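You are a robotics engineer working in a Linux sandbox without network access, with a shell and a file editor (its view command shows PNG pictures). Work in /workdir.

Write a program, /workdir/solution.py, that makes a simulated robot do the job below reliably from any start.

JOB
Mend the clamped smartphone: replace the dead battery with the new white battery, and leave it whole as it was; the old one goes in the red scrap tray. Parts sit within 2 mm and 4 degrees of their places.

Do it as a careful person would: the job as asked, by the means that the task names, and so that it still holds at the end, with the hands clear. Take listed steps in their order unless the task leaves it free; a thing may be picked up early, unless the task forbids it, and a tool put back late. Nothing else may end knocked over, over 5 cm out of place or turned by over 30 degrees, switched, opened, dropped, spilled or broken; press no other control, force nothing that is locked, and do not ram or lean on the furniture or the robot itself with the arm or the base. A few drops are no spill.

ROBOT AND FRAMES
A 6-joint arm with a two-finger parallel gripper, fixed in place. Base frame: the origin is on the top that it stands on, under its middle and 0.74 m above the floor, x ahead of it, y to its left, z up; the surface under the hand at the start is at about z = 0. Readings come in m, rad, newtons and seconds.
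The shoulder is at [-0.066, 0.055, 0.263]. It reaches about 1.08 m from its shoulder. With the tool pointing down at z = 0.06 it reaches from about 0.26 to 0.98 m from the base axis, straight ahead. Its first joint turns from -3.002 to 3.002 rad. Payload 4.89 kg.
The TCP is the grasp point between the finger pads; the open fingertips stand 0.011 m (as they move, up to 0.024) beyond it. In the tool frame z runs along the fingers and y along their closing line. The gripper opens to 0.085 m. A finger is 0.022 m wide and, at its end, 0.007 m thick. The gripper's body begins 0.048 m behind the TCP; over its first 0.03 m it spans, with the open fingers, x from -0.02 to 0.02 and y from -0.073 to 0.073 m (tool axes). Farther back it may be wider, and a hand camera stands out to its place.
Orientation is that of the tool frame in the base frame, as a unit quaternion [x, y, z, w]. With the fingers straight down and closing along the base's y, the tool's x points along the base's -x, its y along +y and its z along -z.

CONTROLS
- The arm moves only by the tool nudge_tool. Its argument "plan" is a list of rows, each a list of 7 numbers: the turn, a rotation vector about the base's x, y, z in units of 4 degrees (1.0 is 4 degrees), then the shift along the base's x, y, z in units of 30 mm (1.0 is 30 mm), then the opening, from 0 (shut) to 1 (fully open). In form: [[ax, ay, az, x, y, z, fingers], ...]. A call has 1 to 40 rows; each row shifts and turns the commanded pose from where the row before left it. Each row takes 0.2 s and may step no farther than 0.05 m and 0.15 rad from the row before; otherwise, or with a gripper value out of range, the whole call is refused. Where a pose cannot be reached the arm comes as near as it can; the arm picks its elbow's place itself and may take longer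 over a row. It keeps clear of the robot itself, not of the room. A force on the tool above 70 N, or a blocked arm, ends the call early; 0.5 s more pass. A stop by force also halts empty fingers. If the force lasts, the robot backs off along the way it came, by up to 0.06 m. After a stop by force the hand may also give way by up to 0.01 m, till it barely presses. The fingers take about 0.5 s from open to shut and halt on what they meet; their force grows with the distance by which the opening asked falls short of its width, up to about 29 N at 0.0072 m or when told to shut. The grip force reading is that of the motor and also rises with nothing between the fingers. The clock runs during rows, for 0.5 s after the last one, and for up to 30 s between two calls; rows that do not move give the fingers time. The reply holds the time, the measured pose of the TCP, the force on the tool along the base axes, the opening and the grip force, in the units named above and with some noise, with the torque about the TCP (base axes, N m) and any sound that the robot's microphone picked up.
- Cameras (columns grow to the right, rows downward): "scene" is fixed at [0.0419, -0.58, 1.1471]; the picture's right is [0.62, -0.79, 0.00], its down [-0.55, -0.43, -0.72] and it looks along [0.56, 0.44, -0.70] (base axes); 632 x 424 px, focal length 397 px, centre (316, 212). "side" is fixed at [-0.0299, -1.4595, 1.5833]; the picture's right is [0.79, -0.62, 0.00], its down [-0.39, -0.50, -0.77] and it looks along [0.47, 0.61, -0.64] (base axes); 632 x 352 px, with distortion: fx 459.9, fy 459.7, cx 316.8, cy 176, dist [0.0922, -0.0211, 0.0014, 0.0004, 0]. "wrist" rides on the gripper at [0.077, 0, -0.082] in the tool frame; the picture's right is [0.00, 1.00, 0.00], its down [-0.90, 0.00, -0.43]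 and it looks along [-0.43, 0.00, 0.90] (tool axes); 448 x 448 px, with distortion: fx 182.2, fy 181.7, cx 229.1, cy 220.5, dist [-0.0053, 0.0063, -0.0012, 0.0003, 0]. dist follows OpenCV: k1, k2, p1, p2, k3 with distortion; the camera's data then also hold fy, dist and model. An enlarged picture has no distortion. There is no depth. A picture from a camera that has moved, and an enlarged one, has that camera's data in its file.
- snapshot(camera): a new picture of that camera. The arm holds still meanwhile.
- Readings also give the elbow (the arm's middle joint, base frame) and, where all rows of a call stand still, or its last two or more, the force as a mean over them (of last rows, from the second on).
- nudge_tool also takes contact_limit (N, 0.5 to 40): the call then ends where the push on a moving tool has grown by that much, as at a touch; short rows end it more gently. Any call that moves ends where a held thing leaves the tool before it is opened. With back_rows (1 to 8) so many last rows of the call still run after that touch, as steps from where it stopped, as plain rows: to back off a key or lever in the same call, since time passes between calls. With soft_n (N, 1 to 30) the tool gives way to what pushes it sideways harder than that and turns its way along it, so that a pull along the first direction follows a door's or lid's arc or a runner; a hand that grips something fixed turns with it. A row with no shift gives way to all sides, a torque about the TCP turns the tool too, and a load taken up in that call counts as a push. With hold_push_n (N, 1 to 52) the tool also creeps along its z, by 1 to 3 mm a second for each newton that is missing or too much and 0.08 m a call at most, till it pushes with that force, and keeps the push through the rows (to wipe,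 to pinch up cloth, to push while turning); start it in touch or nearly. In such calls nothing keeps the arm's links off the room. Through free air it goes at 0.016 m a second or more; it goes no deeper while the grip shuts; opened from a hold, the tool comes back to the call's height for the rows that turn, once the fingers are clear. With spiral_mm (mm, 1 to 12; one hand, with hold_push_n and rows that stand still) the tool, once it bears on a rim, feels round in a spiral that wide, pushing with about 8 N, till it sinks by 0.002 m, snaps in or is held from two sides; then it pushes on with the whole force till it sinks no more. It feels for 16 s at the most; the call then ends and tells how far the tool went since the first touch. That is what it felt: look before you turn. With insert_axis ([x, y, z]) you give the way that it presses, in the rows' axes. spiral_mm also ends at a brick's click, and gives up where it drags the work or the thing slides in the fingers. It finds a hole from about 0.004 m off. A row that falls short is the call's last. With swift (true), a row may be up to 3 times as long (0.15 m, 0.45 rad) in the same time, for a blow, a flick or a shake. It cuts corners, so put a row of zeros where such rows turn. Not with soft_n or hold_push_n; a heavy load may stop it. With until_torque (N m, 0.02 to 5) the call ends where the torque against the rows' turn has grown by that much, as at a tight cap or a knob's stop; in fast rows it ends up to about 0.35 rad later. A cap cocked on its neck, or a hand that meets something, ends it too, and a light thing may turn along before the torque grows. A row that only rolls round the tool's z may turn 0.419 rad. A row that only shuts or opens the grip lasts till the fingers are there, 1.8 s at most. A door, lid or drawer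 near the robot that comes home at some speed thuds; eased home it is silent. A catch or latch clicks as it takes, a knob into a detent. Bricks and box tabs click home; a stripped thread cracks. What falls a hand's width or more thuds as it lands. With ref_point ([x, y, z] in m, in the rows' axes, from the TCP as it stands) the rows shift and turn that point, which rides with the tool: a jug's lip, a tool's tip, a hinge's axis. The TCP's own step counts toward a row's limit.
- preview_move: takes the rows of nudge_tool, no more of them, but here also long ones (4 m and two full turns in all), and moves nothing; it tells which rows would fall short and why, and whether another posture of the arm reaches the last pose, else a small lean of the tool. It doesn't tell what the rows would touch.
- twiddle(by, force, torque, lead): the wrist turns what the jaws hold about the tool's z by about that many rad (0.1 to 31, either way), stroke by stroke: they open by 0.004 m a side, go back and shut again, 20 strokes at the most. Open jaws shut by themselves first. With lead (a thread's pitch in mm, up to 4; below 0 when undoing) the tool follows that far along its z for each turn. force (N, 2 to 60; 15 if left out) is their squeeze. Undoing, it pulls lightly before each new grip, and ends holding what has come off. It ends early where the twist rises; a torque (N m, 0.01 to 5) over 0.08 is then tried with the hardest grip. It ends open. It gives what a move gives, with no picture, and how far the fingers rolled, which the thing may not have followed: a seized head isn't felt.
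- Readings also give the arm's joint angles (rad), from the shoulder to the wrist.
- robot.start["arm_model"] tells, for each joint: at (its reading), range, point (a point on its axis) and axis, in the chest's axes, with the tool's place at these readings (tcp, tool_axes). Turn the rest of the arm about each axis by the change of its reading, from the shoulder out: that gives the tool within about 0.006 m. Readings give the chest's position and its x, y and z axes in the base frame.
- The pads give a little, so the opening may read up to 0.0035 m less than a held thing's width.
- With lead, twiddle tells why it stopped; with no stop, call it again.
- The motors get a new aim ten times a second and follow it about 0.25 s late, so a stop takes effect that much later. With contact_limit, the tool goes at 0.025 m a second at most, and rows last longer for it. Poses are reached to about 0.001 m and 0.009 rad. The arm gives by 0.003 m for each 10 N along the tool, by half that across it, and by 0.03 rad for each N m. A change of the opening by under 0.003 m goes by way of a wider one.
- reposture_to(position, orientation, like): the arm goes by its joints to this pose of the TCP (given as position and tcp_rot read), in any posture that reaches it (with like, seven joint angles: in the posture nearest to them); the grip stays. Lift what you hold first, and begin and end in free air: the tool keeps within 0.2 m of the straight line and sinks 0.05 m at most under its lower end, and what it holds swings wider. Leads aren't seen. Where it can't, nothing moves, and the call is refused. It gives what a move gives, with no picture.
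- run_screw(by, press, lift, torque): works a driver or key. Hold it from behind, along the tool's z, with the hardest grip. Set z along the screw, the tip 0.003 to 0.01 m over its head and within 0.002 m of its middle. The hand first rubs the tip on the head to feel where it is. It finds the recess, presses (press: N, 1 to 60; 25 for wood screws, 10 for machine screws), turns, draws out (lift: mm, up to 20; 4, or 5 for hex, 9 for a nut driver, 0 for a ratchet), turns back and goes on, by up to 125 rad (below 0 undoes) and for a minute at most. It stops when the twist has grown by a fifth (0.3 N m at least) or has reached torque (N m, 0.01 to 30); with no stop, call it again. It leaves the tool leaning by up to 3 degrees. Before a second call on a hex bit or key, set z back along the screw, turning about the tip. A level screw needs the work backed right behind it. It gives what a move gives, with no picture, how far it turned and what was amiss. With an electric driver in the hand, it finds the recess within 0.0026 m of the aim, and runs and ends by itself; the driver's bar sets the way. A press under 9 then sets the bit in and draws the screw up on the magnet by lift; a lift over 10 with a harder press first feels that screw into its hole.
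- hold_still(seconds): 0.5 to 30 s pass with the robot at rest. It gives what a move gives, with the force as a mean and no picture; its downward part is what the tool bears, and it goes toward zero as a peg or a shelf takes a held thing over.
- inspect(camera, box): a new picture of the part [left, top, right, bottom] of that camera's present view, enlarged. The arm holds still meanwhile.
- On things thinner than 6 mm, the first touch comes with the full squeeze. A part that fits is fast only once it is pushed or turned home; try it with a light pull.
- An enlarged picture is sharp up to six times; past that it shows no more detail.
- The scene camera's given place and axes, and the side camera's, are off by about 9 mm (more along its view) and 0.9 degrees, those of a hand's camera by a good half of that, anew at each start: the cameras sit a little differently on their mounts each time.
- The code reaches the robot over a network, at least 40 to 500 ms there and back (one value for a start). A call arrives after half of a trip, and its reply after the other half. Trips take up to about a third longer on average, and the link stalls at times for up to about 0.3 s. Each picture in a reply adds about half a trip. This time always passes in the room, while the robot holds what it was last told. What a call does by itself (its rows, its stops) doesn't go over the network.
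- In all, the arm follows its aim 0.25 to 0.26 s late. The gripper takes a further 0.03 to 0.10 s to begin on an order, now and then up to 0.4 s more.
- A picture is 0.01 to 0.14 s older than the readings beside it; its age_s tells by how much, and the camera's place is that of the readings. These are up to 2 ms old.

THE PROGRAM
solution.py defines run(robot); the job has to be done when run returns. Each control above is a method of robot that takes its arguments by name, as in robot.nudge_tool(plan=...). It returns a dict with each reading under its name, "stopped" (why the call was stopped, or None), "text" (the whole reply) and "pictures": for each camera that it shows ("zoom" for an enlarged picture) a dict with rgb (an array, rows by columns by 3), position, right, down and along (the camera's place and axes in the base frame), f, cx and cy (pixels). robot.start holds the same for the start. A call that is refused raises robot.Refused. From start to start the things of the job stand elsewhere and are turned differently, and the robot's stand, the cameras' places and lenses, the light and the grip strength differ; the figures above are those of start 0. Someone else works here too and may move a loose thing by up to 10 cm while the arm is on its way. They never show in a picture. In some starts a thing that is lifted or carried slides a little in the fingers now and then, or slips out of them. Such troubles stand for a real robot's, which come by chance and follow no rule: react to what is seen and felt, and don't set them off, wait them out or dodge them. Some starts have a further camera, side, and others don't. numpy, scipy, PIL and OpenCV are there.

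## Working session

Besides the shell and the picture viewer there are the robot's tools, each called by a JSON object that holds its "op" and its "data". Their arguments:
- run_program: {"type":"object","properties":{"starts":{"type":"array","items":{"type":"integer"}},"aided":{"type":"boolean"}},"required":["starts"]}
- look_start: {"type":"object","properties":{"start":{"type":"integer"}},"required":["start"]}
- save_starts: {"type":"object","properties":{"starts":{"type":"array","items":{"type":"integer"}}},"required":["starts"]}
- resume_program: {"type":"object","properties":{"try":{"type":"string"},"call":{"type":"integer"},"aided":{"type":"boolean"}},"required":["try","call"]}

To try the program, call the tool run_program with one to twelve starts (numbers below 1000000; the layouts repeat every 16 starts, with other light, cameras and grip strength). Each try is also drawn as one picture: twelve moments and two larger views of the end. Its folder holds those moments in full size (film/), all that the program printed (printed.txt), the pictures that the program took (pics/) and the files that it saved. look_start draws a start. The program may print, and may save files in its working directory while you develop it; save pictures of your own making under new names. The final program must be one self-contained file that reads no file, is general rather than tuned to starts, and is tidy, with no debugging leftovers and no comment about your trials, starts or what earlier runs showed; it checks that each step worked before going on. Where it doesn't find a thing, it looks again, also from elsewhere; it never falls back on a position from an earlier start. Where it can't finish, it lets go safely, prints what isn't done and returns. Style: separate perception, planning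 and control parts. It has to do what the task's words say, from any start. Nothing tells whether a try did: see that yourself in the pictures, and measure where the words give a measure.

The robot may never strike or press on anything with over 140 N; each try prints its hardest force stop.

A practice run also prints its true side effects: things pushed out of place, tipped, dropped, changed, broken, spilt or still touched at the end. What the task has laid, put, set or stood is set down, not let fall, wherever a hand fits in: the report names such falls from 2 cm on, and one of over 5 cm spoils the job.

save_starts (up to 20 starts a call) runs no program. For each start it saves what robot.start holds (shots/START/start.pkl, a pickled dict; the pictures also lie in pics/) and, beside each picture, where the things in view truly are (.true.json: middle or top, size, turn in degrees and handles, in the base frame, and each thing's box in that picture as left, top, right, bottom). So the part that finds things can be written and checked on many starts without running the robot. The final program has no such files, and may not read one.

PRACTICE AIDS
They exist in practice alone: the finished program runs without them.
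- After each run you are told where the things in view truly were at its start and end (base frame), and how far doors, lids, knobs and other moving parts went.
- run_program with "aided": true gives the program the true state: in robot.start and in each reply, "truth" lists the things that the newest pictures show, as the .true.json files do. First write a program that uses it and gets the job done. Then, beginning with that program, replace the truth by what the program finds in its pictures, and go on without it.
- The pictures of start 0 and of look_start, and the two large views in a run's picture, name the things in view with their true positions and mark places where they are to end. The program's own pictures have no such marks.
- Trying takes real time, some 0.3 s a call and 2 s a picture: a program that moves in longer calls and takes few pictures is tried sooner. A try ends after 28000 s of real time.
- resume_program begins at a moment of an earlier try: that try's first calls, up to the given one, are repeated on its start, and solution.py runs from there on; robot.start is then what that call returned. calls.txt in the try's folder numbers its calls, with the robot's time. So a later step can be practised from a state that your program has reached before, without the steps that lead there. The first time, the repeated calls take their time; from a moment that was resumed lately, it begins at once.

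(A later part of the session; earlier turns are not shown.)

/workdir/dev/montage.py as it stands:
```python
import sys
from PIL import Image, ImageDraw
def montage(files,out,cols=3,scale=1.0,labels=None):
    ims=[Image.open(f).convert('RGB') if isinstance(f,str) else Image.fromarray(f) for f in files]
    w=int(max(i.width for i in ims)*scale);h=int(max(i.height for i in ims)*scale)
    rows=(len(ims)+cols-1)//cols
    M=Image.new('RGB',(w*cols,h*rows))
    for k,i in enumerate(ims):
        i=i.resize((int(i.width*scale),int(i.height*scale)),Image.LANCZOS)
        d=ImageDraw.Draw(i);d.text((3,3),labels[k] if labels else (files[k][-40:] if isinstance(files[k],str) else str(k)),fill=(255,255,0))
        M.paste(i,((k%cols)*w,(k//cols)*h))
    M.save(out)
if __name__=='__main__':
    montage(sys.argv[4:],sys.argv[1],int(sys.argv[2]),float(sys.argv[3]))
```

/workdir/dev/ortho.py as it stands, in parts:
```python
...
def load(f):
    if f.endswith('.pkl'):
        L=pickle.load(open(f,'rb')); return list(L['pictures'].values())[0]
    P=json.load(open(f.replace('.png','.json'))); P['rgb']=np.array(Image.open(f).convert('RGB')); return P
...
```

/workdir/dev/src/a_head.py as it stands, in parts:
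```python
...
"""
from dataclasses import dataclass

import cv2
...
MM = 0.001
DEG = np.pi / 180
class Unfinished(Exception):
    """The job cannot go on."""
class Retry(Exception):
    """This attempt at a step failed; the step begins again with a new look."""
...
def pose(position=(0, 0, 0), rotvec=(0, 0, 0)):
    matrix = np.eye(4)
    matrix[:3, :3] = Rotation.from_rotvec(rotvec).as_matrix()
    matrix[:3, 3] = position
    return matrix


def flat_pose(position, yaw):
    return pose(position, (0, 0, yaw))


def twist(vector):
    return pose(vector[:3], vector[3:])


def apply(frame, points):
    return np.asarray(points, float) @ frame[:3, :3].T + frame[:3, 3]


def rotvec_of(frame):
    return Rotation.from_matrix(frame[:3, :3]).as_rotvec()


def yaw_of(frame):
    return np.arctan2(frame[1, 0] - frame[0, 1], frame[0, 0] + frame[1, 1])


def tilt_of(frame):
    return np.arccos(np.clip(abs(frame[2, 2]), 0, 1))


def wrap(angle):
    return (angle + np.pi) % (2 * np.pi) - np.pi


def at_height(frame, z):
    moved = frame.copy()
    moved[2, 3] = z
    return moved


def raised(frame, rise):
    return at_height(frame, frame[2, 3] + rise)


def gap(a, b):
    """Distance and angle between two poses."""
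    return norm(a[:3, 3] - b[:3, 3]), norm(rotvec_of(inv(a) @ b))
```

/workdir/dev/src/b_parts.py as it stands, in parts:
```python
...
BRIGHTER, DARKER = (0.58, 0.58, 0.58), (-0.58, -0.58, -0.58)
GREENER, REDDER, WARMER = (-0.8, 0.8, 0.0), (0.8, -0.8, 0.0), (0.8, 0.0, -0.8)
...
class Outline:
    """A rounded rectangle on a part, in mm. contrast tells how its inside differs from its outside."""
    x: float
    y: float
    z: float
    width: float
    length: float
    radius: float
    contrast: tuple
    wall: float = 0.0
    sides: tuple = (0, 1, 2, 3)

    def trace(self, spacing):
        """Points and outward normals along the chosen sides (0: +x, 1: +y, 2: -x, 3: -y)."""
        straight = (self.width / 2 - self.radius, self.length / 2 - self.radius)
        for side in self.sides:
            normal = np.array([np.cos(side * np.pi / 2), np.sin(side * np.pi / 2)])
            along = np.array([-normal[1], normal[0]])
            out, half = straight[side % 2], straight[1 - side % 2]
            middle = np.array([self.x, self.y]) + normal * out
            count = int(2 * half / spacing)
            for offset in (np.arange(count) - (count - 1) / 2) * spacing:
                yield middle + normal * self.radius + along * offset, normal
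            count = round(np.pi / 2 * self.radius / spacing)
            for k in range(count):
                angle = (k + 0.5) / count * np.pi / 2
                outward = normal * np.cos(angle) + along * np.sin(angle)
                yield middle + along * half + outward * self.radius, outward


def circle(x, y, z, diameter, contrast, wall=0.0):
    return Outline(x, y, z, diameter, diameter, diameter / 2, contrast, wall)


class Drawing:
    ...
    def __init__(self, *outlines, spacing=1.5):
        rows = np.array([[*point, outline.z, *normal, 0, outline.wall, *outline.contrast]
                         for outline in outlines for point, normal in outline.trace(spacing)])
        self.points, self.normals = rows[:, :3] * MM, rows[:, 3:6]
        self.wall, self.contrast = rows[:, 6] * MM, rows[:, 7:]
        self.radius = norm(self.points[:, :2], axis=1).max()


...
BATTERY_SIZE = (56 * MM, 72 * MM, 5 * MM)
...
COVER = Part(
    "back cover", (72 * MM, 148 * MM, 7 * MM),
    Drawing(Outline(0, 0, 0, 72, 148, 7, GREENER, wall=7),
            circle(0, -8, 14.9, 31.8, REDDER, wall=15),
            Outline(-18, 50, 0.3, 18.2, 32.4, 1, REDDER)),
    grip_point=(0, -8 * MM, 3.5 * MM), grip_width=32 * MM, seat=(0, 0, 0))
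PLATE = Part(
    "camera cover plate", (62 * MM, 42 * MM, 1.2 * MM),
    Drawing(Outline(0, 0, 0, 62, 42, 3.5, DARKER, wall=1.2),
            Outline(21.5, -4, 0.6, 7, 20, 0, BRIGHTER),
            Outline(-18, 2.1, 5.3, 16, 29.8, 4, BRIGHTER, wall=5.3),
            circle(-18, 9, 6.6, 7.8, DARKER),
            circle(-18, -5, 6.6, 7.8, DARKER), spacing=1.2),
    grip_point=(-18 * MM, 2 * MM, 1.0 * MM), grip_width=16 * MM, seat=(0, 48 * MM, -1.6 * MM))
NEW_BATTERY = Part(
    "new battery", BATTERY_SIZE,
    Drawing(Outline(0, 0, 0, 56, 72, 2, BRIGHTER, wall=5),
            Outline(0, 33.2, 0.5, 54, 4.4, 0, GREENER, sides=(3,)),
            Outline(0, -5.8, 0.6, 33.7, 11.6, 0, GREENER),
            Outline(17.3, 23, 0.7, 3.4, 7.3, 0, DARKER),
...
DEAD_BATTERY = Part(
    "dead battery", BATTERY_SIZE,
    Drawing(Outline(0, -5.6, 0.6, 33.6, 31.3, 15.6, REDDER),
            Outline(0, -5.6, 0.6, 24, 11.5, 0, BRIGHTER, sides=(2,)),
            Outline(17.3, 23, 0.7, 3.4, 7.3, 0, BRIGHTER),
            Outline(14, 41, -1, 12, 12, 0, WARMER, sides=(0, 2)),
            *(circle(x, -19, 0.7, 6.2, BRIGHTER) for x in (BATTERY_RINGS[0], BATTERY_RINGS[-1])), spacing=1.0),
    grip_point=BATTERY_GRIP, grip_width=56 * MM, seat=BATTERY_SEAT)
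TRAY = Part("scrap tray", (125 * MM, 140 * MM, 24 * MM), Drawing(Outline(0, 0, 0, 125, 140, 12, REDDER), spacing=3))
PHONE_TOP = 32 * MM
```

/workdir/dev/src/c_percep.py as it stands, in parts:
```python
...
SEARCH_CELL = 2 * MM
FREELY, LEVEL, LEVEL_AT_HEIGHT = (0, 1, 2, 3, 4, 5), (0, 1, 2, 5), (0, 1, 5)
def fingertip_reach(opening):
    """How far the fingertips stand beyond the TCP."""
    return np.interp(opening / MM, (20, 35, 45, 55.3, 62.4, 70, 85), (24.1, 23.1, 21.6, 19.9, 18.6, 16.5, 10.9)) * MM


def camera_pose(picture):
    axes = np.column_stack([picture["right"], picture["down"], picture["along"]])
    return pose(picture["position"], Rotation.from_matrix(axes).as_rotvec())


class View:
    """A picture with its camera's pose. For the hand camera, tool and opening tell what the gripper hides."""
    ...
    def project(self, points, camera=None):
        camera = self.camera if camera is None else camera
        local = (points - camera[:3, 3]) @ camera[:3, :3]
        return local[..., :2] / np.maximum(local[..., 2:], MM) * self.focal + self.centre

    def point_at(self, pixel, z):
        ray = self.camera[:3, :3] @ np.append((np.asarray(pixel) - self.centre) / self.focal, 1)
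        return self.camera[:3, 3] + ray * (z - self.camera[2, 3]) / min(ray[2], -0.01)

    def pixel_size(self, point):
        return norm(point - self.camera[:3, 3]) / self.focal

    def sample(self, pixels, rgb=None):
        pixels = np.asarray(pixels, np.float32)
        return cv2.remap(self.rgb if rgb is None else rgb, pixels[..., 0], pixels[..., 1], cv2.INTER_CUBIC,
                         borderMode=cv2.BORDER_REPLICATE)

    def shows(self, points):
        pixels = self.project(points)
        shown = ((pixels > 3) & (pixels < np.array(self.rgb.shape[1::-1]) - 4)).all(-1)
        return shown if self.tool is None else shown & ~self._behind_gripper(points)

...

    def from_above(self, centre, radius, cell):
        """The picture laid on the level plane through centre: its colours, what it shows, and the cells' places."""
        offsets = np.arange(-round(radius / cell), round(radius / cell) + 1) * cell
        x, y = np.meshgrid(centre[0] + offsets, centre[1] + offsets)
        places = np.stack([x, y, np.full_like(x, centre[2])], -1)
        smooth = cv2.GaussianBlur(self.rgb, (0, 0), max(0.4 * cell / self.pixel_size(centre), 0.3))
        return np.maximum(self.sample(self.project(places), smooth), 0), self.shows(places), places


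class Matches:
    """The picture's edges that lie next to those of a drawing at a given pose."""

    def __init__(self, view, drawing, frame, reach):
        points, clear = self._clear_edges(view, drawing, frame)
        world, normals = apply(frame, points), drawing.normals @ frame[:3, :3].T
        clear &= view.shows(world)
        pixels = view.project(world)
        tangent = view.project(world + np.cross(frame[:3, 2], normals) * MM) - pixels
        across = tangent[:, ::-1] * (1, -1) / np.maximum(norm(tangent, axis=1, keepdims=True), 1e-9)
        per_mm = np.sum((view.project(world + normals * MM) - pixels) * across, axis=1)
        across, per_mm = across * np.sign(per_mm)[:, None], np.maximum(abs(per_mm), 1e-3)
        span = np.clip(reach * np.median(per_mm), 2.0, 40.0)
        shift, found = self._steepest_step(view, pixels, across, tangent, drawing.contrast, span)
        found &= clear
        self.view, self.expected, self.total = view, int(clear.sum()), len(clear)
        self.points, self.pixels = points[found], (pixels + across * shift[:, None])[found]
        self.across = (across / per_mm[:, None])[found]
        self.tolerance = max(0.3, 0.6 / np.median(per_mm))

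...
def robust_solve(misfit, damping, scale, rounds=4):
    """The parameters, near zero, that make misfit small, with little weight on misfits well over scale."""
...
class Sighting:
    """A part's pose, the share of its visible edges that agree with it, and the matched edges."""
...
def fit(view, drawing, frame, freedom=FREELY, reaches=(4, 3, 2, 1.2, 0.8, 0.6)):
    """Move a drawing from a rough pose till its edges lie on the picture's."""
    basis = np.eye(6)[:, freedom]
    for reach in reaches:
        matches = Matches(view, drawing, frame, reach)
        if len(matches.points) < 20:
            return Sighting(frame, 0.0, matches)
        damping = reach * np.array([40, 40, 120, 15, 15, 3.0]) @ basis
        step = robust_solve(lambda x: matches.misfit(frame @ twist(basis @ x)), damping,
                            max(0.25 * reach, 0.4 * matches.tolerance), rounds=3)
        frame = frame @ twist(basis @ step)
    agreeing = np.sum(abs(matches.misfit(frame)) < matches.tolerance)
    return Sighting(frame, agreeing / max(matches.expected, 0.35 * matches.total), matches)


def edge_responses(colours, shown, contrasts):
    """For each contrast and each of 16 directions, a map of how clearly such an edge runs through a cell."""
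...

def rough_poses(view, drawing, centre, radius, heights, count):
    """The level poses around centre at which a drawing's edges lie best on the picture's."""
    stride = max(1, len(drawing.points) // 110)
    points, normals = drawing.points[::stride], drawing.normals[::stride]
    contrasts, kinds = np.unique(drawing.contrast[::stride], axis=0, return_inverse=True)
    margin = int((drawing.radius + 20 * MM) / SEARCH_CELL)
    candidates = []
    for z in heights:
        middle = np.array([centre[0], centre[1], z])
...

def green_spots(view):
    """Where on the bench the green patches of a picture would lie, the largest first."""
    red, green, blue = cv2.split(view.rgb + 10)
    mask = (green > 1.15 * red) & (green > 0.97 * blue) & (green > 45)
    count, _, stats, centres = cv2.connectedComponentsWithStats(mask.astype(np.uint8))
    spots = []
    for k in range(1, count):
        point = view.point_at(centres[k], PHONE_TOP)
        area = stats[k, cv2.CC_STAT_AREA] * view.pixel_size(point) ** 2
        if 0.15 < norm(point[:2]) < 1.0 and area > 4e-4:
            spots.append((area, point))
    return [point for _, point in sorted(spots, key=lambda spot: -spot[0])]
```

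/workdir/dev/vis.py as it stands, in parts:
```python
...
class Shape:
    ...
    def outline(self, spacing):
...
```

```bash
cd /workdir/dev/src; python3 - <<'E'
import re
s=open('b_parts.py').read()
s=s.replace('''    """A rounded rectangle on a part, in mm. contrast tells how its inside differs from its outside."""''','''    """A rounded rectangle on a part, in mm.

    contrast tells how its inside differs from its outside, and wall how far the part drops around it.
    A faint outline shows only against some backgrounds, so it serves to refine a pose but not to find one.
    """''')
s=s.replace("    sides: tuple = (0, 1, 2, 3)\n","    sides: tuple = (0, 1, 2, 3)\n    faint: bool = False\n")
s=s.replace("outline.wall, *outline.contrast]","outline.wall, *outline.contrast, outline.faint]")
s=s.replace("self.wall, self.contrast = rows[:, 6] * MM, rows[:, 7:]","self.wall, self.contrast, self.bold = rows[:, 6] * MM, rows[:, 7:10], rows[:, 10] == 0")
s=s.replace("Outline(0, 0, 0, 62, 42, 3.5, DARKER, wall=1.2)","Outline(0, 0, 0, 62, 42, 3.5, DARKER, wall=1.2, faint=True)")
s=s.replace("circle(-18, -5, 6.6, 7.8, DARKER), spacing=1.2)","circle(-18, -5, 6.6, 7.8, DARKER), spacing=1.0)")
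s=s.replace("""            Outline(0, -5.6, 0.6, 24, 11.5, 0, BRIGHTER, sides=(2,)),
""","""            Outline(0, 0, 0, 55, 71, 2, WARMER, wall=5, faint=True),
            Outline(0, -5.6, 0.6, 24, 11.5, 0, BRIGHTER, sides=(2,)),
""")
s=s.replace("""            Outline(14, 41, -1, 12, 12, 0, WARMER, sides=(0, 2)),
""","")
open('b_parts.py','w').write(s)
s=open('c_percep.py').read()
a=s.index("    def from_above"); b=s.index("class Matches")
s=s[:a]+'''    def laid_on(self, plane, radius, cell):
        """The picture laid on a frame's xy plane: its colours, which cells it shows, and the cells' places."""
        offsets = np.arange(-round(radius / cell), round(radius / cell) + 1) * cell
        x, y = np.meshgrid(offsets, offsets)
        places = apply(plane, np.stack([x, y, np.zeros_like(x)], -1))
        smooth = cv2.GaussianBlur(self.rgb, (0, 0), max(0.4 * cell / self.pixel_size(plane[:3, 3]), 0.3))
        return np.maximum(self.sample(self.project(places), smooth), 0), self.shows(places), places


'''+s[b:]
s=s.replace("        clear &= view.shows(world)\n","        clear &= view.shows(world) & (drawing.bold | (reach < 1))\n")
s=s.replace("self.view, self.expected, self.total = view, int(clear.sum()), len(clear)","self.view, self.bold = view, drawing.bold[found]\n        self.expected = max(np.sum(clear & drawing.bold), 0.3 * np.sum(drawing.bold))")
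s=s.replace("""    agreeing = np.sum(abs(matches.misfit(frame)) < matches.tolerance)
    return Sighting(frame, agreeing / max(matches.expected, 0.35 * matches.total), matches)""","""    agreeing = matches.bold & (abs(matches.misfit(frame)) < matches.tolerance)
    return Sighting(frame, agreeing.sum() / matches.expected, matches)""")
a=s.index("def rough_poses"); b=s.index("def green_spots")
s=s[:a]+'''def rough_poses(view, drawing, plane, radius):
    """For each turn of a drawing within a plane, the pose at which its edges lie best on the picture's, scored."""
    chosen = np.flatnonzero(drawing.bold)[::max(1, drawing.bold.sum() // 100)]
    points, normals = drawing.points[chosen], drawing.normals[chosen]
    contrasts, kinds = np.unique(drawing.contrast[chosen], axis=0, return_inverse=True)
    margin = int((drawing.radius + 10 * MM) / SEARCH_CELL)
    colours, shown, places = view.laid_on(plane, radius + margin * SEARCH_CELL, SEARCH_CELL)
    responses = edge_responses(colours, shown, contrasts)
    size = len(places) - 2 * margin
    eye = apply(inv(plane), view.camera[:3, 3])
    parallax = -points[:, 2:] * eye[:2] / max(eye[2], 0.05)
    for yaw in np.arange(0, 360, 6) * DEG:
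        turned = flat_pose((0, 0, 0), yaw)
        cells = np.round((apply(turned, points)[:, :2] + parallax) / SEARCH_CELL).astype(int) + margin
        directions = np.round((np.arctan2(normals[:, 1], normals[:, 0]) + yaw) * 8 / np.pi).astype(int) % 16
        score = np.zeros((size, size), np.float32)
        for (column, row), kind, direction in zip(np.clip(cells, 0, 2 * margin), kinds.ravel(), directions):
            score += responses[kind][direction][row:row + size, column:column + size]
        row, column = np.unravel_index(score.argmax(), score.shape)
        yield score[row, column], pose(places[row + margin, column + margin], rotvec_of(plane @ turned))


def search(view, drawing, planes, radius, freedom=FREELY):
    """The best sighting of a drawing in any of the planes, within radius of that plane's origin."""
    candidates = [candidate for plane in planes for candidate in rough_poses(view, drawing, plane, radius)]
    distinct = []
    for _, frame in sorted(candidates, key=lambda candidate: -candidate[0]):
        if all(distance > 10 * MM or angle > 10 * DEG for distance, angle in (gap(frame, other) for other in distinct)):
            distinct.append(frame)
            if len(distinct) == 6:
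                break
    return max((fit(view, drawing, frame, freedom) for frame in distinct), key=lambda sighting: sighting.quality)


def calibrate(sightings, mount):
    """The hand camera's true pose on the tool and the phone's pose, from several sightings of the closed phone."""
    phone = flat_pose((*sightings[0].pose[:2, 3], PHONE_TOP), yaw_of(sightings[0].pose))

    def adjusted(x):
        return mount @ twist(x[:6]), phone @ flat_pose((x[6], x[7], 0), x[8])

    def misfit(x):
        new_mount, new_phone = adjusted(x)
        return np.concatenate([s.matches.misfit(new_phone, s.matches.view.tool @ new_mount) for s in sightings])

    for scale in (10, 0.4):
        mount, phone = adjusted(robust_solve(misfit, np.array([10, 10, 10, 10, 10, 10, 1, 1, 1.0]), scale, rounds=6))
    return mount, phone, np.median(abs(misfit(np.zeros(9))))


def bare_bench(view, plane, radius, cell):
    """A map, in a frame's xy plane, of where the picture shows the bench's bare wood."""
    colours, shown, places = view.laid_on(plane, radius, cell)
    level = np.log(cv2.medianBlur(colours, 3) + 10)
    look = np.dstack([level[..., 0] - level[..., 1], level[..., 1] - level[..., 2], level.mean(-1)])
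    near = shown & (norm(places - plane[:3, 3], axis=-1) < radius / 2)
    return shown & (abs(look - np.median(look[near], axis=0)) < (0.13, 0.15, 0.7)).all(-1), places


'''+s[b:]
open('c_percep.py','w').write(s)
s=open('a_head.py').read()
s=s.replace('from dataclasses import dataclass\n','import re\nfrom dataclasses import dataclass\n')
open('a_head.py','w').write(s)
E
cat > d_plan.py <<'E'
# ---------------------------------------------------------------------------------------------------------------
# Planning
# ---------------------------------------------------------------------------------------------------------------

# The fingers point down and close across a part, with the hand camera over the part's -y end.
HAND_ON_PART = flat_pose((0, 0, 0), 90 * DEG) @ pose(rotvec=(0, np.pi, 0))
OVER_LEAFLET, OVERVIEW_HEIGHT, TRAVEL_HEIGHT, CARRY_HEIGHT = 0.31, 0.22, 0.10, 42 * MM
LEAFLET_LINE = 0.09
ROBOT_CLEARANCE = 0.36
FINGER_WIDTH, FINGER_GAP = 22 * MM, 30 * MM
MAP_CELL = 4 * MM


def hand_at(frame, offset=(0, 0, 0), yaw=0.0, pitch=0.0):
    """The tool's pose at an offset in a frame, set as for gripping a part that lies like that frame."""
    return frame @ flat_pose(offset, yaw) @ pose(rotvec=(pitch, 0, 0)) @ HAND_ON_PART


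def corners(part, frame, margin=0.0):
    width, length, thickness = part.size
    return apply(frame, [(i * (width / 2 + margin), j * (length / 2 + margin), z)
                         for i in (-1, 1) for j in (-1, 1) for z in (0, -thickness)])


def levelled(frame):
    return flat_pose(frame[:3, 3], yaw_of(frame))


def level_planes(point, heights):
    return [pose((point[0], point[1], z)) for z in heights]


def leaning_planes(point):
    return [pose((point[0], point[1], z), lean * np.array([np.cos(way), np.sin(way), 0]))
            for z, lean in ((15 * MM, 20 * DEG), (35 * MM, 20 * DEG), (22 * MM, 42 * DEG))
            for way in np.arange(0, 360, 45) * DEG]


class Bench:
    """Plans poses and paths. Its frame lies on the bench under the phone, with y toward the leaflet."""

    def __init__(self, phone):
        self.phone = phone
        self.frame = at_height(phone, 0)

    def local(self, point):
        return apply(inv(self.frame), point)

    def seat(self, part):
        return self.phone @ pose(part.seat)

    def overview(self, x=0.10, y=-0.08):
        return hand_at(self.frame, (x, y, OVERVIEW_HEIGHT))

    def way_in(self, tool):
        """Waypoints from the start to the overview, over the leaflet if the hand begins behind its foot."""
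        start, goal = self.local(tool[:3, 3]), self.overview()
        if start[1] < 0.03:
            return [goal]
        share = (start[1] - 0.03) / (start[1] - self.local(goal[:3, 3])[1])
        high = at_height(tool, max(tool[2, 3], OVER_LEAFLET))
        clear = high.copy()
        clear[:2, 3] += share * (goal[:2, 3] - tool[:2, 3])
        return [high, clear, goal]

    def calibration_poses(self):
        return [hand_at(self.frame, offset, yaw * DEG, pitch * DEG) for offset, yaw, pitch in (
            ((0.0, 0.04, 0.13), 0, 0), ((0.05, 0.02, 0.11), 0, 0), ((0.03, 0.02, 0.11), -55, 0),
            ((0.0, 0.0, 0.11), 0, -15), ((-0.03, 0.02, 0.11), 55, 0), ((-0.03, -0.01, 0.15), 0, 0),
            ((0.0, 0.05, 0.10), 0, 0))]

    def vantage(self, point, height, ahead=0.03):
        """A pose from which the hand camera sees a point of the bench clear of the fingers."""
        x, y, _ = self.local(point)
        return hand_at(self.frame, (x, min(y + ahead, LEAFLET_LINE), height))

    def is_off_phone(self, part, frame):
        local = self.local(corners(part, frame))[:, :2]
        return (local.min(0) > (0.05, 0.09)).any() or (local.max(0) < (-0.05, -0.09)).any()

    def grip(self, part, frame, attempt):
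        """The tool's pose for gripping a part. A battery in the phone is taken at the gaps in the phone's walls."""
        frame = levelled(frame) if tilt_of(frame) < 2.5 * DEG else frame
        x, y, z = part.grip_point
        if part.size == BATTERY_SIZE:
            if not self.is_off_phone(part, frame) and corners(part, frame)[:, 2].min() < PHONE_TOP - 2.5 * MM:
                y = apply(inv(frame), self.seat(part)[:3, 3])[1]
            uphill = 1 if frame[2, 1] >= 0 else -1
            y = np.clip(y + uphill * (0, 0, 15 * MM, -15 * MM, 25 * MM)[attempt % 5], -25 * MM, 25 * MM)
        return hand_at(frame, (x, y, z + fingertip_reach(part.grip_width)))

    def parking_spots(self, part, view):
        """Poses for a part on bare bench within easy reach, nearest to the phone first."""
        bare, places = bare_bench(view, self.frame @ pose((0.05, -0.12, 0)), 0.36, MAP_CELL)
        columns, rows = (int((side + 0.05) / MAP_CELL) | 1 for side in part.size[:2])
        roomy = cv2.erode(bare.astype(np.uint8), np.ones((rows, columns), np.uint8), borderValue=0) > 0
        places = places[roomy]
        places = places[(norm(places, axis=1) > ROBOT_CLEARANCE) & (self.local(places)[:, 1] < 0)]
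        spots = []
        while len(places) and len(spots) < 3:
            place = places[norm(places - self.frame[:3, 3], axis=1).argmin()]
            spots.append(flat_pose((*place[:2], part.size[2]), yaw_of(self.frame)))
            places = places[norm(places - place, axis=1) > 0.1]
        return spots

    def in_tray(self, tray):
        """The dead battery's pose in the middle of the tray."""
        turn = wrap(2 * (yaw_of(tray) - yaw_of(self.frame))) / 2
        return flat_pose((*tray[:2, 3], 8 * MM), yaw_of(self.frame) + turn) @ pose((0, -6 * MM, 0))


def carried(part, held, tool):
    """The tool's pose moved up or down so that the held part just clears everything on the bench."""
    return raised(tool, CARRY_HEIGHT - corners(part, tool @ held)[:, 2].min())


def held_well(part, held):
    """Whether the part can go into its seat as it lies in the fingers."""
    tips = apply(inv(held), [(side * FINGER_WIDTH / 2, 0, fingertip_reach(part.grip_width)) for side in (-1, 1)])
    if part.size == BATTERY_SIZE and (abs(tips[:, 1]).max() > FINGER_GAP / 2 - MM or tips[:, 2].min() < -5.2 * MM):
        return False
    return tilt_of(held) < 8 * DEG


E
cat > e_control.py <<'E'
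# ---------------------------------------------------------------------------------------------------------------
# Control
# ---------------------------------------------------------------------------------------------------------------

ROW_TURN, ROW_SHIFT, FULL_OPENING = 4 * DEG, 30 * MM, 85 * MM
TOUCH_FORCE = 3.0


class Arm:
    """Moves the tool and keeps its latest readings."""

    def __init__(self, robot):
        self.robot = robot
        self.asked_opening = min(robot.start["opening"], FULL_OPENING)
        self.sounds = []
        self._read(robot.start)

    def _read(self, reply):
        self.tool = pose(reply["position"], Rotation.from_quat(reply["tcp_rot"]).as_rotvec())
        self.opening, self.stopped = reply["opening"], reply["stopped"]
        self.force = np.array(reply.get("mean force", reply["force"]))
        for line in re.findall(r"heard: (.*)", reply["text"]):
            self.sounds += re.findall(r"\w+", line)

    def step(self, shift=(0, 0, 0), turn=(0, 0, 0), stride=0.04, rest=2, **options):
        """Shift and turn the tool in rows of at most stride, then let it settle. True unless it was stopped."""
        count = int(np.ceil(max(norm(shift) / stride, norm(turn) / 0.12)))
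        fingers = self.asked_opening / FULL_OPENING
        row = np.concatenate([np.divide(turn, ROW_TURN), np.divide(shift, ROW_SHIFT)]) / max(count, 1)
        rows = [[*row.tolist(), fingers]] * count + [[0.0] * 6 + [fingers]] * rest
        for first in range(0, len(rows), 40):
            self._read(self.robot.nudge_tool(plan=rows[first:first + 40], **options))
            if self.stopped:
                return False
        return True

    def move(self, target, **options):
        return self.step(target[:3, 3] - self.tool[:3, 3], rotvec_of(target @ inv(self.tool)), **options)

    def go(self, target, **options):
        """A move through free air, which has to arrive."""
        if not self.move(target, **options):
            raise Retry(f"a move was stopped: {self.stopped}")
        if gap(self.tool, target)[0] > 15 * MM:
            raise Retry("a pose was out of reach")

    def align(self, target, tolerance=0.35 * MM):
        """Correct the tool's pose till it lies at the target as closely as the arm allows."""
        for _ in range(8):
            distance, angle = gap(self.tool, target)
            if norm((self.tool - target)[:2, 3]) < tolerance and distance < 2 * tolerance and angle < 0.3 * DEG:
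                return
            self.go(target, stride=0.01)

    def travel(self, target):
        """Go to a pose by way of a height at which the fingers clear the things on the bench."""
        if self.tool[2, 3] < TRAVEL_HEIGHT - 5 * MM:
            self.go(at_height(self.tool, TRAVEL_HEIGHT), stride=0.02, rest=0)
        self.go(at_height(target, max(target[2, 3], TRAVEL_HEIGHT)), rest=3)

    def feel(self, target):
        """Creep toward a pose. True if something was touched on the way."""
        for _ in range(3):
            if self.move(target, stride=MM, rest=1, contact_limit=TOUCH_FORCE):
                return False
            if "left the tool" in self.stopped:
                raise Retry("it slipped out of the fingers")
            self.step(rest=3)
            if norm(self.force) > TOUCH_FORCE / 2:
                break
        return True

    def unload(self):
        """Give way to the forces on the tool, so that nothing springs when the fingers open."""
        for _ in range(4):
            self.step(rest=3)
            if norm(self.force) < 3:
                return
            self.step(self.force * (0.1 * MM, 0.1 * MM, 0.2 * MM), rest=1)

    def set_fingers(self, opening):
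        self.asked_opening = opening
        self.step(rest=3)


class HandCamera:
    """Takes enlarged pictures with the wrist camera and tells where they were taken from."""

    def __init__(self, robot, arm):
        self.robot, self.arm = robot, arm
        self.lens = View(robot.start["pictures"]["wrist"])
        self.stated_mount = self.mount = inv(arm.tool) @ self.lens.camera

    def view(self, points=None):
        """A view that takes in the points, or the camera's whole field."""
        pixels = None if points is None else self.lens.project(points, self.arm.tool @ self.mount)
        picture = enlarged(self.robot, "wrist", self.lens, pixels)
        tool = camera_pose(picture) @ inv(self.stated_mount)
        tool[:3, 3] = self.arm.tool[:3, 3]
        return View(picture, tool @ self.mount, tool, self.arm.opening)


def enlarged(robot, camera, whole, pixels=None):
    """An enlarged picture of the square, within a camera's whole view, that holds the pixels."""
    size = np.array(whole.rgb.shape[1::-1])
    pixels = np.clip([(0, 0), size] if pixels is None else pixels, 0, size)
    half = np.clip(np.ptp(pixels, axis=0).max() / 2, 30, size.min() / 2)
    middle = np.clip((pixels.min(0) + pixels.max(0)) / 2, half, size - half)
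    box = [int(value) for value in (*(middle - half), *(middle + half))]
    return robot.inspect(camera=camera, box=box)["pictures"]["zoom"]


E
cat > f_job.py <<'E'
# ---------------------------------------------------------------------------------------------------------------
# The job
# ---------------------------------------------------------------------------------------------------------------

LIKELY, SURE = 0.5, 0.72
RESTING_HEIGHTS = (4 * MM, 17 * MM, 30 * MM, 40 * MM)
ATTEMPTS = 12


class Repair:
    def __init__(self, robot):
        self.robot = robot
        self.arm = Arm(robot)
        self.camera = HandCamera(robot, self.arm)
        self.bench = None
        self.places = {}
        self.carrying, self.held = None, None
        self.spots = []
        self.fast = set()

    # -- Finding things

    def spot_phone(self):
        """The phone's pose if any camera shows it clearly from where the arm is now."""
        for name in self.robot.start["pictures"]:
            whole = View(self.robot.snapshot(camera=name)["pictures"][name])
            for spot in green_spots(whole)[:5]:
                around = spot + [(x, y, 0) for x in (-0.13, 0.13) for y in (-0.13, 0.13)]
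                view = View(enlarged(self.robot, name, whole, whole.project(around)))
                sighting = search(view, COVER.drawing, [pose(spot)], 0.06, LEVEL)
                if sighting.quality > SURE and abs(sighting.pose[2, 3] - PHONE_TOP) < 0.05:
                    return flat_pose(view.point_at(view.project(sighting.pose[:3, 3]), PHONE_TOP), yaw_of(sighting.pose))
        return None

    def find_phone(self):
        first = at_height(self.arm.tool, max(self.arm.tool[2, 3], OVER_LEAFLET))
        for lookout in [None, first]:
            if lookout is not None:
                self.arm.go(lookout)
            phone = self.spot_phone()
            if phone is not None:
                return phone
        raise Unfinished("the phone was not found")

    def settle_in(self):
        """Go to the phone, and measure its pose and the hand camera's."""
        self.bench = Bench(self.find_phone())
        for waypoint in self.bench.way_in(self.arm.tool):
            self.arm.go(waypoint)
        view = self.camera.view(corners(COVER, self.bench.phone, 0.09))
        sighting = search(view, COVER.drawing, [self.bench.phone], 0.1, LEVEL)
        if sighting.quality < SURE:
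            raise Unfinished("the hand camera does not show the phone")
        self.bench = Bench(at_height(sighting.pose, PHONE_TOP))
        sightings = []
        for target in self.bench.calibration_poses():
            self.arm.go(target, rest=4)
            sightings.append(self.sight(COVER, self.bench.phone))
        sightings = [sighting for sighting in sightings if sighting]
        self.camera.mount, phone, misfit = calibrate(sightings, self.camera.mount)
        self.bench = Bench(phone)
        self.places = {part: self.bench.seat(part) for part in (COVER, PLATE, DEAD_BATTERY)}

    def sight(self, part, frame):
        """A sure sighting of a part at or near a pose, without moving; else None."""
        freedom = LEVEL if part is TRAY else FREELY
        view = self.camera.view(corners(part, frame, 12 * MM))
        sighting = fit(view, part.drawing, frame, freedom)
        if sighting.quality < 0.85:
            other = search(view, part.drawing, [raised(frame, rise) for rise in (-8 * MM, 0, 8 * MM)], 20 * MM, freedom)
            sighting = max(sighting, other, key=lambda candidate: candidate.quality)
        return sighting if sighting.quality > SURE else None

    def look_closely(self, part, frame):
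        self.arm.travel(self.bench.vantage(frame[:3, 3], TRAVEL_HEIGHT + max(part.size[1] - 0.12, 0)))
        sighting = self.sight(part, frame)
        if sighting:
            self.places[part] = sighting.pose
        return sighting is not None

    def searches(self, part):
        """Where to look for a part: the tool's pose, the planes to search, and how far."""
        heights = (TRAY.size[2],) if part is TRAY else RESTING_HEIGHTS
        if part in self.places:
            last = self.places[part][:3, 3]
            yield self.bench.vantage(last, 0.15), level_planes(last, heights), 0.14
            if part is not TRAY:
                yield self.bench.vantage(last, 0.12), leaning_planes(last), 0.07
        for x, y in ((0.10, -0.08), (0.25, 0.0), (0.0, 0.0), (0.2, -0.15), (0.38, 0.0)):
            yield self.bench.overview(x, y), level_planes(apply(self.bench.frame, (x + 0.05, y, 0)), heights), 0.25

    def locate(self, part):
        if part in self.places and self.look_closely(part, self.places[part]):
            return self.places[part]
        for vantage, planes, radius in self.searches(part):
            self.arm.travel(vantage)
            around = planes[0][:3, 3] + [(x, y, 0) for x in (-radius, radius) for y in (-radius, radius)]
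            sighting = search(self.camera.view(around), part.drawing, planes, radius, LEVEL if part is TRAY else FREELY)
            if sighting.quality > LIKELY and self.look_closely(part, sighting.pose):
                return self.places[part]
        raise Unfinished(f"the {part.name} was not found")

    def find_parking(self, part):
        for x, y in ((0.10, -0.08), (0.22, -0.10)):
            self.arm.travel(self.bench.overview(x, y))
            self.spots = self.bench.parking_spots(part, self.camera.view())
            if self.spots:
                return
        raise Unfinished(f"there is no free place to lay the {part.name}")

    # -- Handling parts

    def pick(self, part, attempt):
        arm = self.arm
        arm.asked_opening = part.grip_width + (10 * MM if part.size == BATTERY_SIZE else 14 * MM)
        back_off = pose((0, 0, -(22 * MM if part is COVER else 14 * MM)))
        above = self.bench.grip(part, self.places[part], attempt) @ back_off
        arm.travel(above)
        arm.go(above, stride=0.012, rest=3)
        sighting = self.sight(part, self.places[part])
        if sighting is None or gap(sighting.pose, self.places[part])[0] > 10 * MM:
            raise Retry("it is no longer where it was")
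        self.places[part] = sighting.pose
        grip = self.bench.grip(part, sighting.pose, attempt)
        arm.align(grip @ back_off, 0.6 * MM)
        if arm.feel(grip):
            short = apply(inv(grip), arm.tool[:3, 3])[2]
            if short < -2.2 * MM:
                raise Retry("the fingers met something on the way down")
            arm.step(arm.tool[:3, 2] * -0.8 * MM)
        arm.set_fingers(0.0)
        self.fast.discard(part)
        if abs(arm.opening - part.grip_width + MM) > 3 * MM:
            raise Retry("the fingers did not close on it")
        self.carrying, self.held = part, inv(arm.tool) @ sighting.pose
        self.lift()

    def lift(self):
        arm = self.arm
        rise = carried(self.carrying, self.held, arm.tool)[2, 3] - arm.tool[2, 3]
        arm.step((0, 0, max(rise, 8 * MM)), stride=4 * MM)
        self.check_hold()

    def check_hold(self):
        """Measure how the carried part lies in the fingers."""
        part = self.carrying
        self.places[part] = self.arm.tool @ self.held
        if self.arm.opening < part.grip_width - 5 * MM or "left the tool" in (self.arm.stopped or ""):
            self.carrying = None
            raise Retry("it slipped out of the fingers")
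        sighting = self.sight(part, self.places[part])
        if sighting is None:
            raise Retry("it cannot be seen in the fingers")
        self.held = inv(sighting.matches.view.tool) @ sighting.pose

    def carry(self, target):
        """Bring the carried part over a pose, low over the bench."""
        hover = carried(self.carrying, self.held, target @ inv(self.held))
        arrived = self.arm.move(hover, stride=0.02, rest=3)
        self.check_hold()
        if not arrived or gap(self.arm.tool, hover)[0] > 15 * MM:
            raise Retry("it could not be carried there")

    def set_down(self, target):
        """Lower the carried part to a pose and let go. False, with the part lifted again, if it lands too high."""
        rest = target @ inv(self.held)
        self.arm.go(raised(rest, 28 * MM), stride=0.01, rest=0)
        self.arm.feel(raised(rest, -4 * MM))
        if self.arm.tool[2, 3] > rest[2, 3] + 5 * MM:
            self.lift()
            return False
        self.let_go()
        return True

    def let_go(self):
        part, arm = self.carrying, self.arm
        arm.unload()
        self.places[part], self.carrying = arm.tool @ self.held, None
        arm.set_fingers(part.grip_width + 9 * MM)
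        arm.step(arm.tool[:3, 2] * -0.02, stride=0.01, rest=0)

    def park(self, part):
        for spot in self.spots:
            self.carry(spot)
            if self.set_down(spot):
                return
        raise Unfinished(f"the {part.name} could not be laid down")

    def scrap(self, part):
        self.carry(self.bench.in_tray(self.places[TRAY]))
        sighting = self.sight(TRAY, self.places[TRAY])
        if sighting is None:
            raise Retry("the tray is no longer where it was")
        self.places[TRAY] = sighting.pose
        if not self.set_down(self.bench.in_tray(sighting.pose)):
            raise Retry("it did not reach the tray's floor")

    def seat(self, part):
        raise Unfinished("todo")

    def recover(self):
        """After a failed attempt: lay down what the fingers still hold, and draw them back."""
        part = self.carrying
        if part and self.arm.opening > part.grip_width - 5 * MM:
            self.arm.move(carried(part, self.held, self.arm.tool), stride=4 * MM)
            self.park(part)
        else:
            if part:
                self.places[part], self.carrying = self.arm.tool @ self.held, None
            if self.arm.asked_opening == 0:
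                self.arm.set_fingers(min(self.arm.opening + 10 * MM, FULL_OPENING))
            self.arm.step(self.arm.tool[:3, 2] * -0.02, stride=0.005, rest=0)

    # -- The steps

    def is_parked(self, part):
        frame = self.locate(part)
        return self.bench.is_off_phone(part, frame) and corners(part, frame)[:, 2].max() < part.size[2] + 4 * MM

    def is_scrapped(self, part):
        tray, frame = self.locate(TRAY), self.locate(part)
        inside = abs(apply(inv(tray), corners(part, frame))[:, :2]) < np.array(TRAY.size[:2]) / 2
        return inside.all() and corners(part, frame)[:, 2].max() < 14 * MM

    def is_seated(self, part):
        distance, angle = gap(self.locate(part), self.bench.seat(part))
        return part in self.fast and distance < 1.5 * MM and angle < 2.5 * DEG

    def transfer(self, part, deliver, is_done):
        for attempt in range(ATTEMPTS):
            try:
                if self.carrying:
                    self.recover()
                self.arm.asked_opening = FULL_OPENING
                if is_done(part):
                    return
                self.find_parking(part)
                self.pick(part, attempt)
                deliver(part)
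            except Retry as trouble:
                print(f"{part.name}: {trouble}; trying again")
                if not self.carrying:
                    self.recover()
        raise Unfinished(f"the {part.name} could not be put in its place")

    def steps(self):
        return [("take off the back cover", COVER, self.park, self.is_parked),
                ("take off the camera cover plate", PLATE, self.park, self.is_parked),
                ("put the dead battery in the scrap tray", DEAD_BATTERY, self.scrap, self.is_scrapped),
                ("fit the new battery", NEW_BATTERY, self.seat, self.is_seated),
                ("fit the camera cover plate", PLATE, self.seat, self.is_seated),
                ("fit the back cover", COVER, self.seat, self.is_seated)]


def run(robot):
    repair = Repair(robot)
    steps = repair.steps()
    try:
        repair.settle_in()
        while steps:
            repair.transfer(*steps[0][1:])
            print("Done:", steps.pop(0)[0])
    except (Unfinished, Retry, robot.Refused) as trouble:
        print(f"Stopped because {trouble}. Not done: " + "; ".join(step[0] for step in steps))
E
cat > z_debug.py <<'E'


# ======== DEBUG
import pickle as _pk, time as _time
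np.set_printoptions(precision=2, suppress=True, linewidth=200)
_log = {'n': 0, 'R': None, 'reply': None}
def _d(T):
    R = _log['R']
    if R is not None and R.bench is not None: T = inv(R.bench.frame) @ T
    return f'{T[:3,3]*1000} yaw {yaw_of(T)/DEG:.2f} tilt {T[:2,2]/DEG}'
def _truth(key):
    for t in (_log['reply'] or {}).get('truth', []):
        if key in t['name'] and 'centre' in t: return f"TRUE {t['centre']} {t['yaw']} tilt {t.get('tilt')}"
    return ''
_KEY = {COVER: 'back cover', PLATE: 'plate', NEW_BATTERY: 'white', DEAD_BATTERY: 'dead', TRAY: 'tray'}
def _wrap(cls, name, after=None, before=None):
    f = getattr(cls, name) if cls else globals()[name]
    def g(*a, **k):
        if before: before(*a, **k)
        r = f(*a, **k)
        if after: after(r, *a, **k)
        return r
    setattr(cls, name, g) if cls else globals().__setitem__(name, g)
def _rd(r, arm, reply):
    _log['reply'] = reply; _log['n'] += 1
    h = re.findall(r'heard: (.*)', reply['text'])
    if h or reply['stopped'] or _log.get('verbose'):
        print(f"      [{reply['time_s']}] {_d(arm.tool @ inv(HAND_ON_PART))} F {arm.force} T {reply['ft_torque']} o {arm.opening} {h or ''} {(reply['stopped'] or '')[:60]}")
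_wrap(Arm, '_read', _rd)
_wrap(Repair, '__init__', lambda r, s, robot: _log.update(R=s))
def _save(view, tag):
    _log['v'] = _log.get('v', 0) + 1
    _pk.dump(dict(rgb=view.rgb.astype(np.uint8), f=view.focal, cx=view.centre[0], cy=view.centre[1], camera=view.camera, tool=view.tool, opening=view.opening, tag=tag), open(f"v{_log['v']:03d}.pkl", 'wb'))
    return _log['v']
def _name(d): return next(p.name for p in _KEY if p.drawing is d)
_wrap(None, 'search', lambda r, view, d, planes, radius, *a: print(f"    search v{_save(view, (_name(d), r.pose, planes, radius))} {_name(d)} n{len(planes)} r{radius}: q {r.quality:.2f} {_d(r.pose)}"))
_wrap(Repair, 'sight', lambda r, s, part, frame: print(f"    sight {part.name}: " + (f"v{_save(r.matches.view, (part.name, r.pose))} q {r.quality:.2f} {_d(r.pose)} {_truth(_KEY[part])}" if r else 'NONE')))
_wrap(None, 'calibrate', lambda r, sightings, mount: print('  calib', len(sightings), 'mount', (inv(mount) @ r[0])[:3, 3] * 1000, rotvec_of(inv(mount) @ r[0]) / DEG, 'phone', r[1][:3, 3] * 1000, round(yaw_of(r[1]) / DEG, 2), 'misfit', round(r[2], 3), _truth('back cover')))
_wrap(Bench, 'parking_spots', lambda r, b, part, view: print(f"    spots v{_save(view, ('spots', b.phone))}", [np.round(b.local(s[:3, 3])[:2] * 1000) for s in r]))
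_wrap(Repair, 'check_hold', lambda r, s: print('    held', (inv(s.held)[:3, 3] - np.array(s.carrying.grip_point) - [0, 0, fingertip_reach(s.carrying.grip_width)]) * 1000, rotvec_of(inv(s.held) @ inv(HAND_ON_PART)) / DEG))
for _n in ('pick', 'park', 'scrap', 'seat', 'recover', 'locate'):
    _wrap(Repair, _n, before=lambda s, *a, _n=_n: print(f"  {_n} {a[0].name if a else ''} t={_log['reply']['time_s']} cpu={_time.process_time():.0f}"))
E
cat > /workdir/dev/build.sh <<'E'
#!/bin/bash
# usage: build.sh [extra files in src...]
cd /workdir/dev/src
cat a_head.py b_parts.py c_percep.py d_plan.py e_control.py f_job.py "$@" > /workdir/solution.py
python3 -c "import ast;ast.parse(open('/workdir/solution.py').read())" && wc -l /workdir/solution.py
E
chmod +x /workdir/dev/build.sh; /workdir/dev/build.sh z_debug.py
```

```text
980 /workdir/solution.py
```

{"op": "run_program", "data": {"starts": [1], "aided": true}}

```text
start 1: the program ran to its end; ended at 9 s after 6 calls; force stops 0; side effects: none; picture: runs/014_start1/film.png
truly, at the start (base frame, m): white battery middle [0.555, 0.198, 0.017], turned 34.0 degrees; camera cover plate middle [0.404, 0.228, 0.032], turned 0.0 degrees; green back cover middle [0.404, 0.18, 0.036], turned 0.0 degrees; red scrap tray top [0.703, 0.288, 0.003], turned -2.0 degrees; leaflet middle [0.336, 0.409, 0.133], turned 8.0 degrees; amber tape roll middle [-0.016, 0.475, 0.01], turned 0.0 degrees
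truly, at the end (base frame, m): white battery middle [0.555, 0.198, 0.017], turned 34.0 degrees; camera cover plate middle [0.404, 0.228, 0.032], turned 0.0 degrees; green back cover middle [0.404, 0.18, 0.036], turned 0.0 degrees; red scrap tray top [0.703, 0.288, 0.003], turned -2.0 degrees; battery rest middle [0.559, 0.193, 0.007], turned 34.0 degrees; red scrap tray middle [0.703, 0.288, 0.012], turned -2.0 degrees; leaflet middle [0.336, 0.409, 0.133], turned 8.0 degrees
    search v1 back cover n1 r0.06: q 0.92 [404.38 168.43  25.94] yaw 0.20 tilt [0. 0.]
    search v2 back cover n1 r0.1: q 0.63 [ 4.4  24.85 21.65] yaw -0.13 tilt [0. 0.]
Stopped because the hand camera does not show the phone. Not done: take off the back cover; take off the camera cover plate; put the dead battery in the scrap tray; fit the new battery; fit the camera cover plate; fit the back cover
```

```bash
cd /workdir; cat > dev/sv.py <<'E'
"""show saved views: python3 dev/sv.py run n n n"""
import sys,glob; sys.path.insert(0,'/workdir/dev')
import pickle,time
exec(''.join(open(f'/workdir/dev/src/{n}.py').read() for n in ('a_head','b_parts','c_percep','d_plan')))
from montage import montage
np.set_printoptions(precision=2,suppress=True,linewidth=170)
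PARTS={p.name:p for p in (COVER,PLATE,NEW_BATTERY,DEAD_BATTERY,TRAY)}
def rundir(run): return glob.glob(f'/workdir/runs/{int(run):03d}_*')[0]
def getv(run,n):
    d=pickle.load(open(f'{rundir(run)}/v{int(n):03d}.pkl','rb')); return View(d,d['camera'],d['tool'],d['opening']),d['tag']
def show(v,d,T,sc=2):
    im=cv2.resize(v.rgb.astype(np.uint8),None,fx=sc,fy=sc,interpolation=cv2.INTER_CUBIC)
    if d is None: return im
    m=Matches(v,d,T,0.6); W=apply(T,d.points); sh=v.shows(W)
    for p,k in zip(v.project(W),sh): cv2.circle(im,tuple(int(a) for a in np.clip((p+.5)*sc,-9999,9999)),1,(255,255,0) if k else (0,0,255),-1)
    ok=abs(m.misfit(T))<m.tolerance
    for p,k in zip(m.pixels,ok): cv2.circle(im,tuple(int(a) for a in (p+.5)*sc),1,(0,255,255) if k else (255,0,0),-1)
    return im
def desc(T): return f'{T[:3,3]*1000} yaw {yaw_of(T)/DEG:.2f} tilt {T[:2,2]/DEG}'
if __name__=='__main__':
    ims=[]
    for n in sys.argv[2:]:
        v,tag=getv(sys.argv[1],n); ims.append(show(v,PARTS[tag[0]].drawing if tag[0] in PARTS else None,tag[1]))
    k=len(ims); montage(ims,'/tmp/m.png',min(k,2) if k<=4 else 3 if k<=6 else 4,0.9 if k<=2 else 0.7 if k<=4 else 0.55 if k<=6 else 0.45,sys.argv[2:])
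E
python3 dev/sv.py 14 1 2
```

```text
(no output)
```

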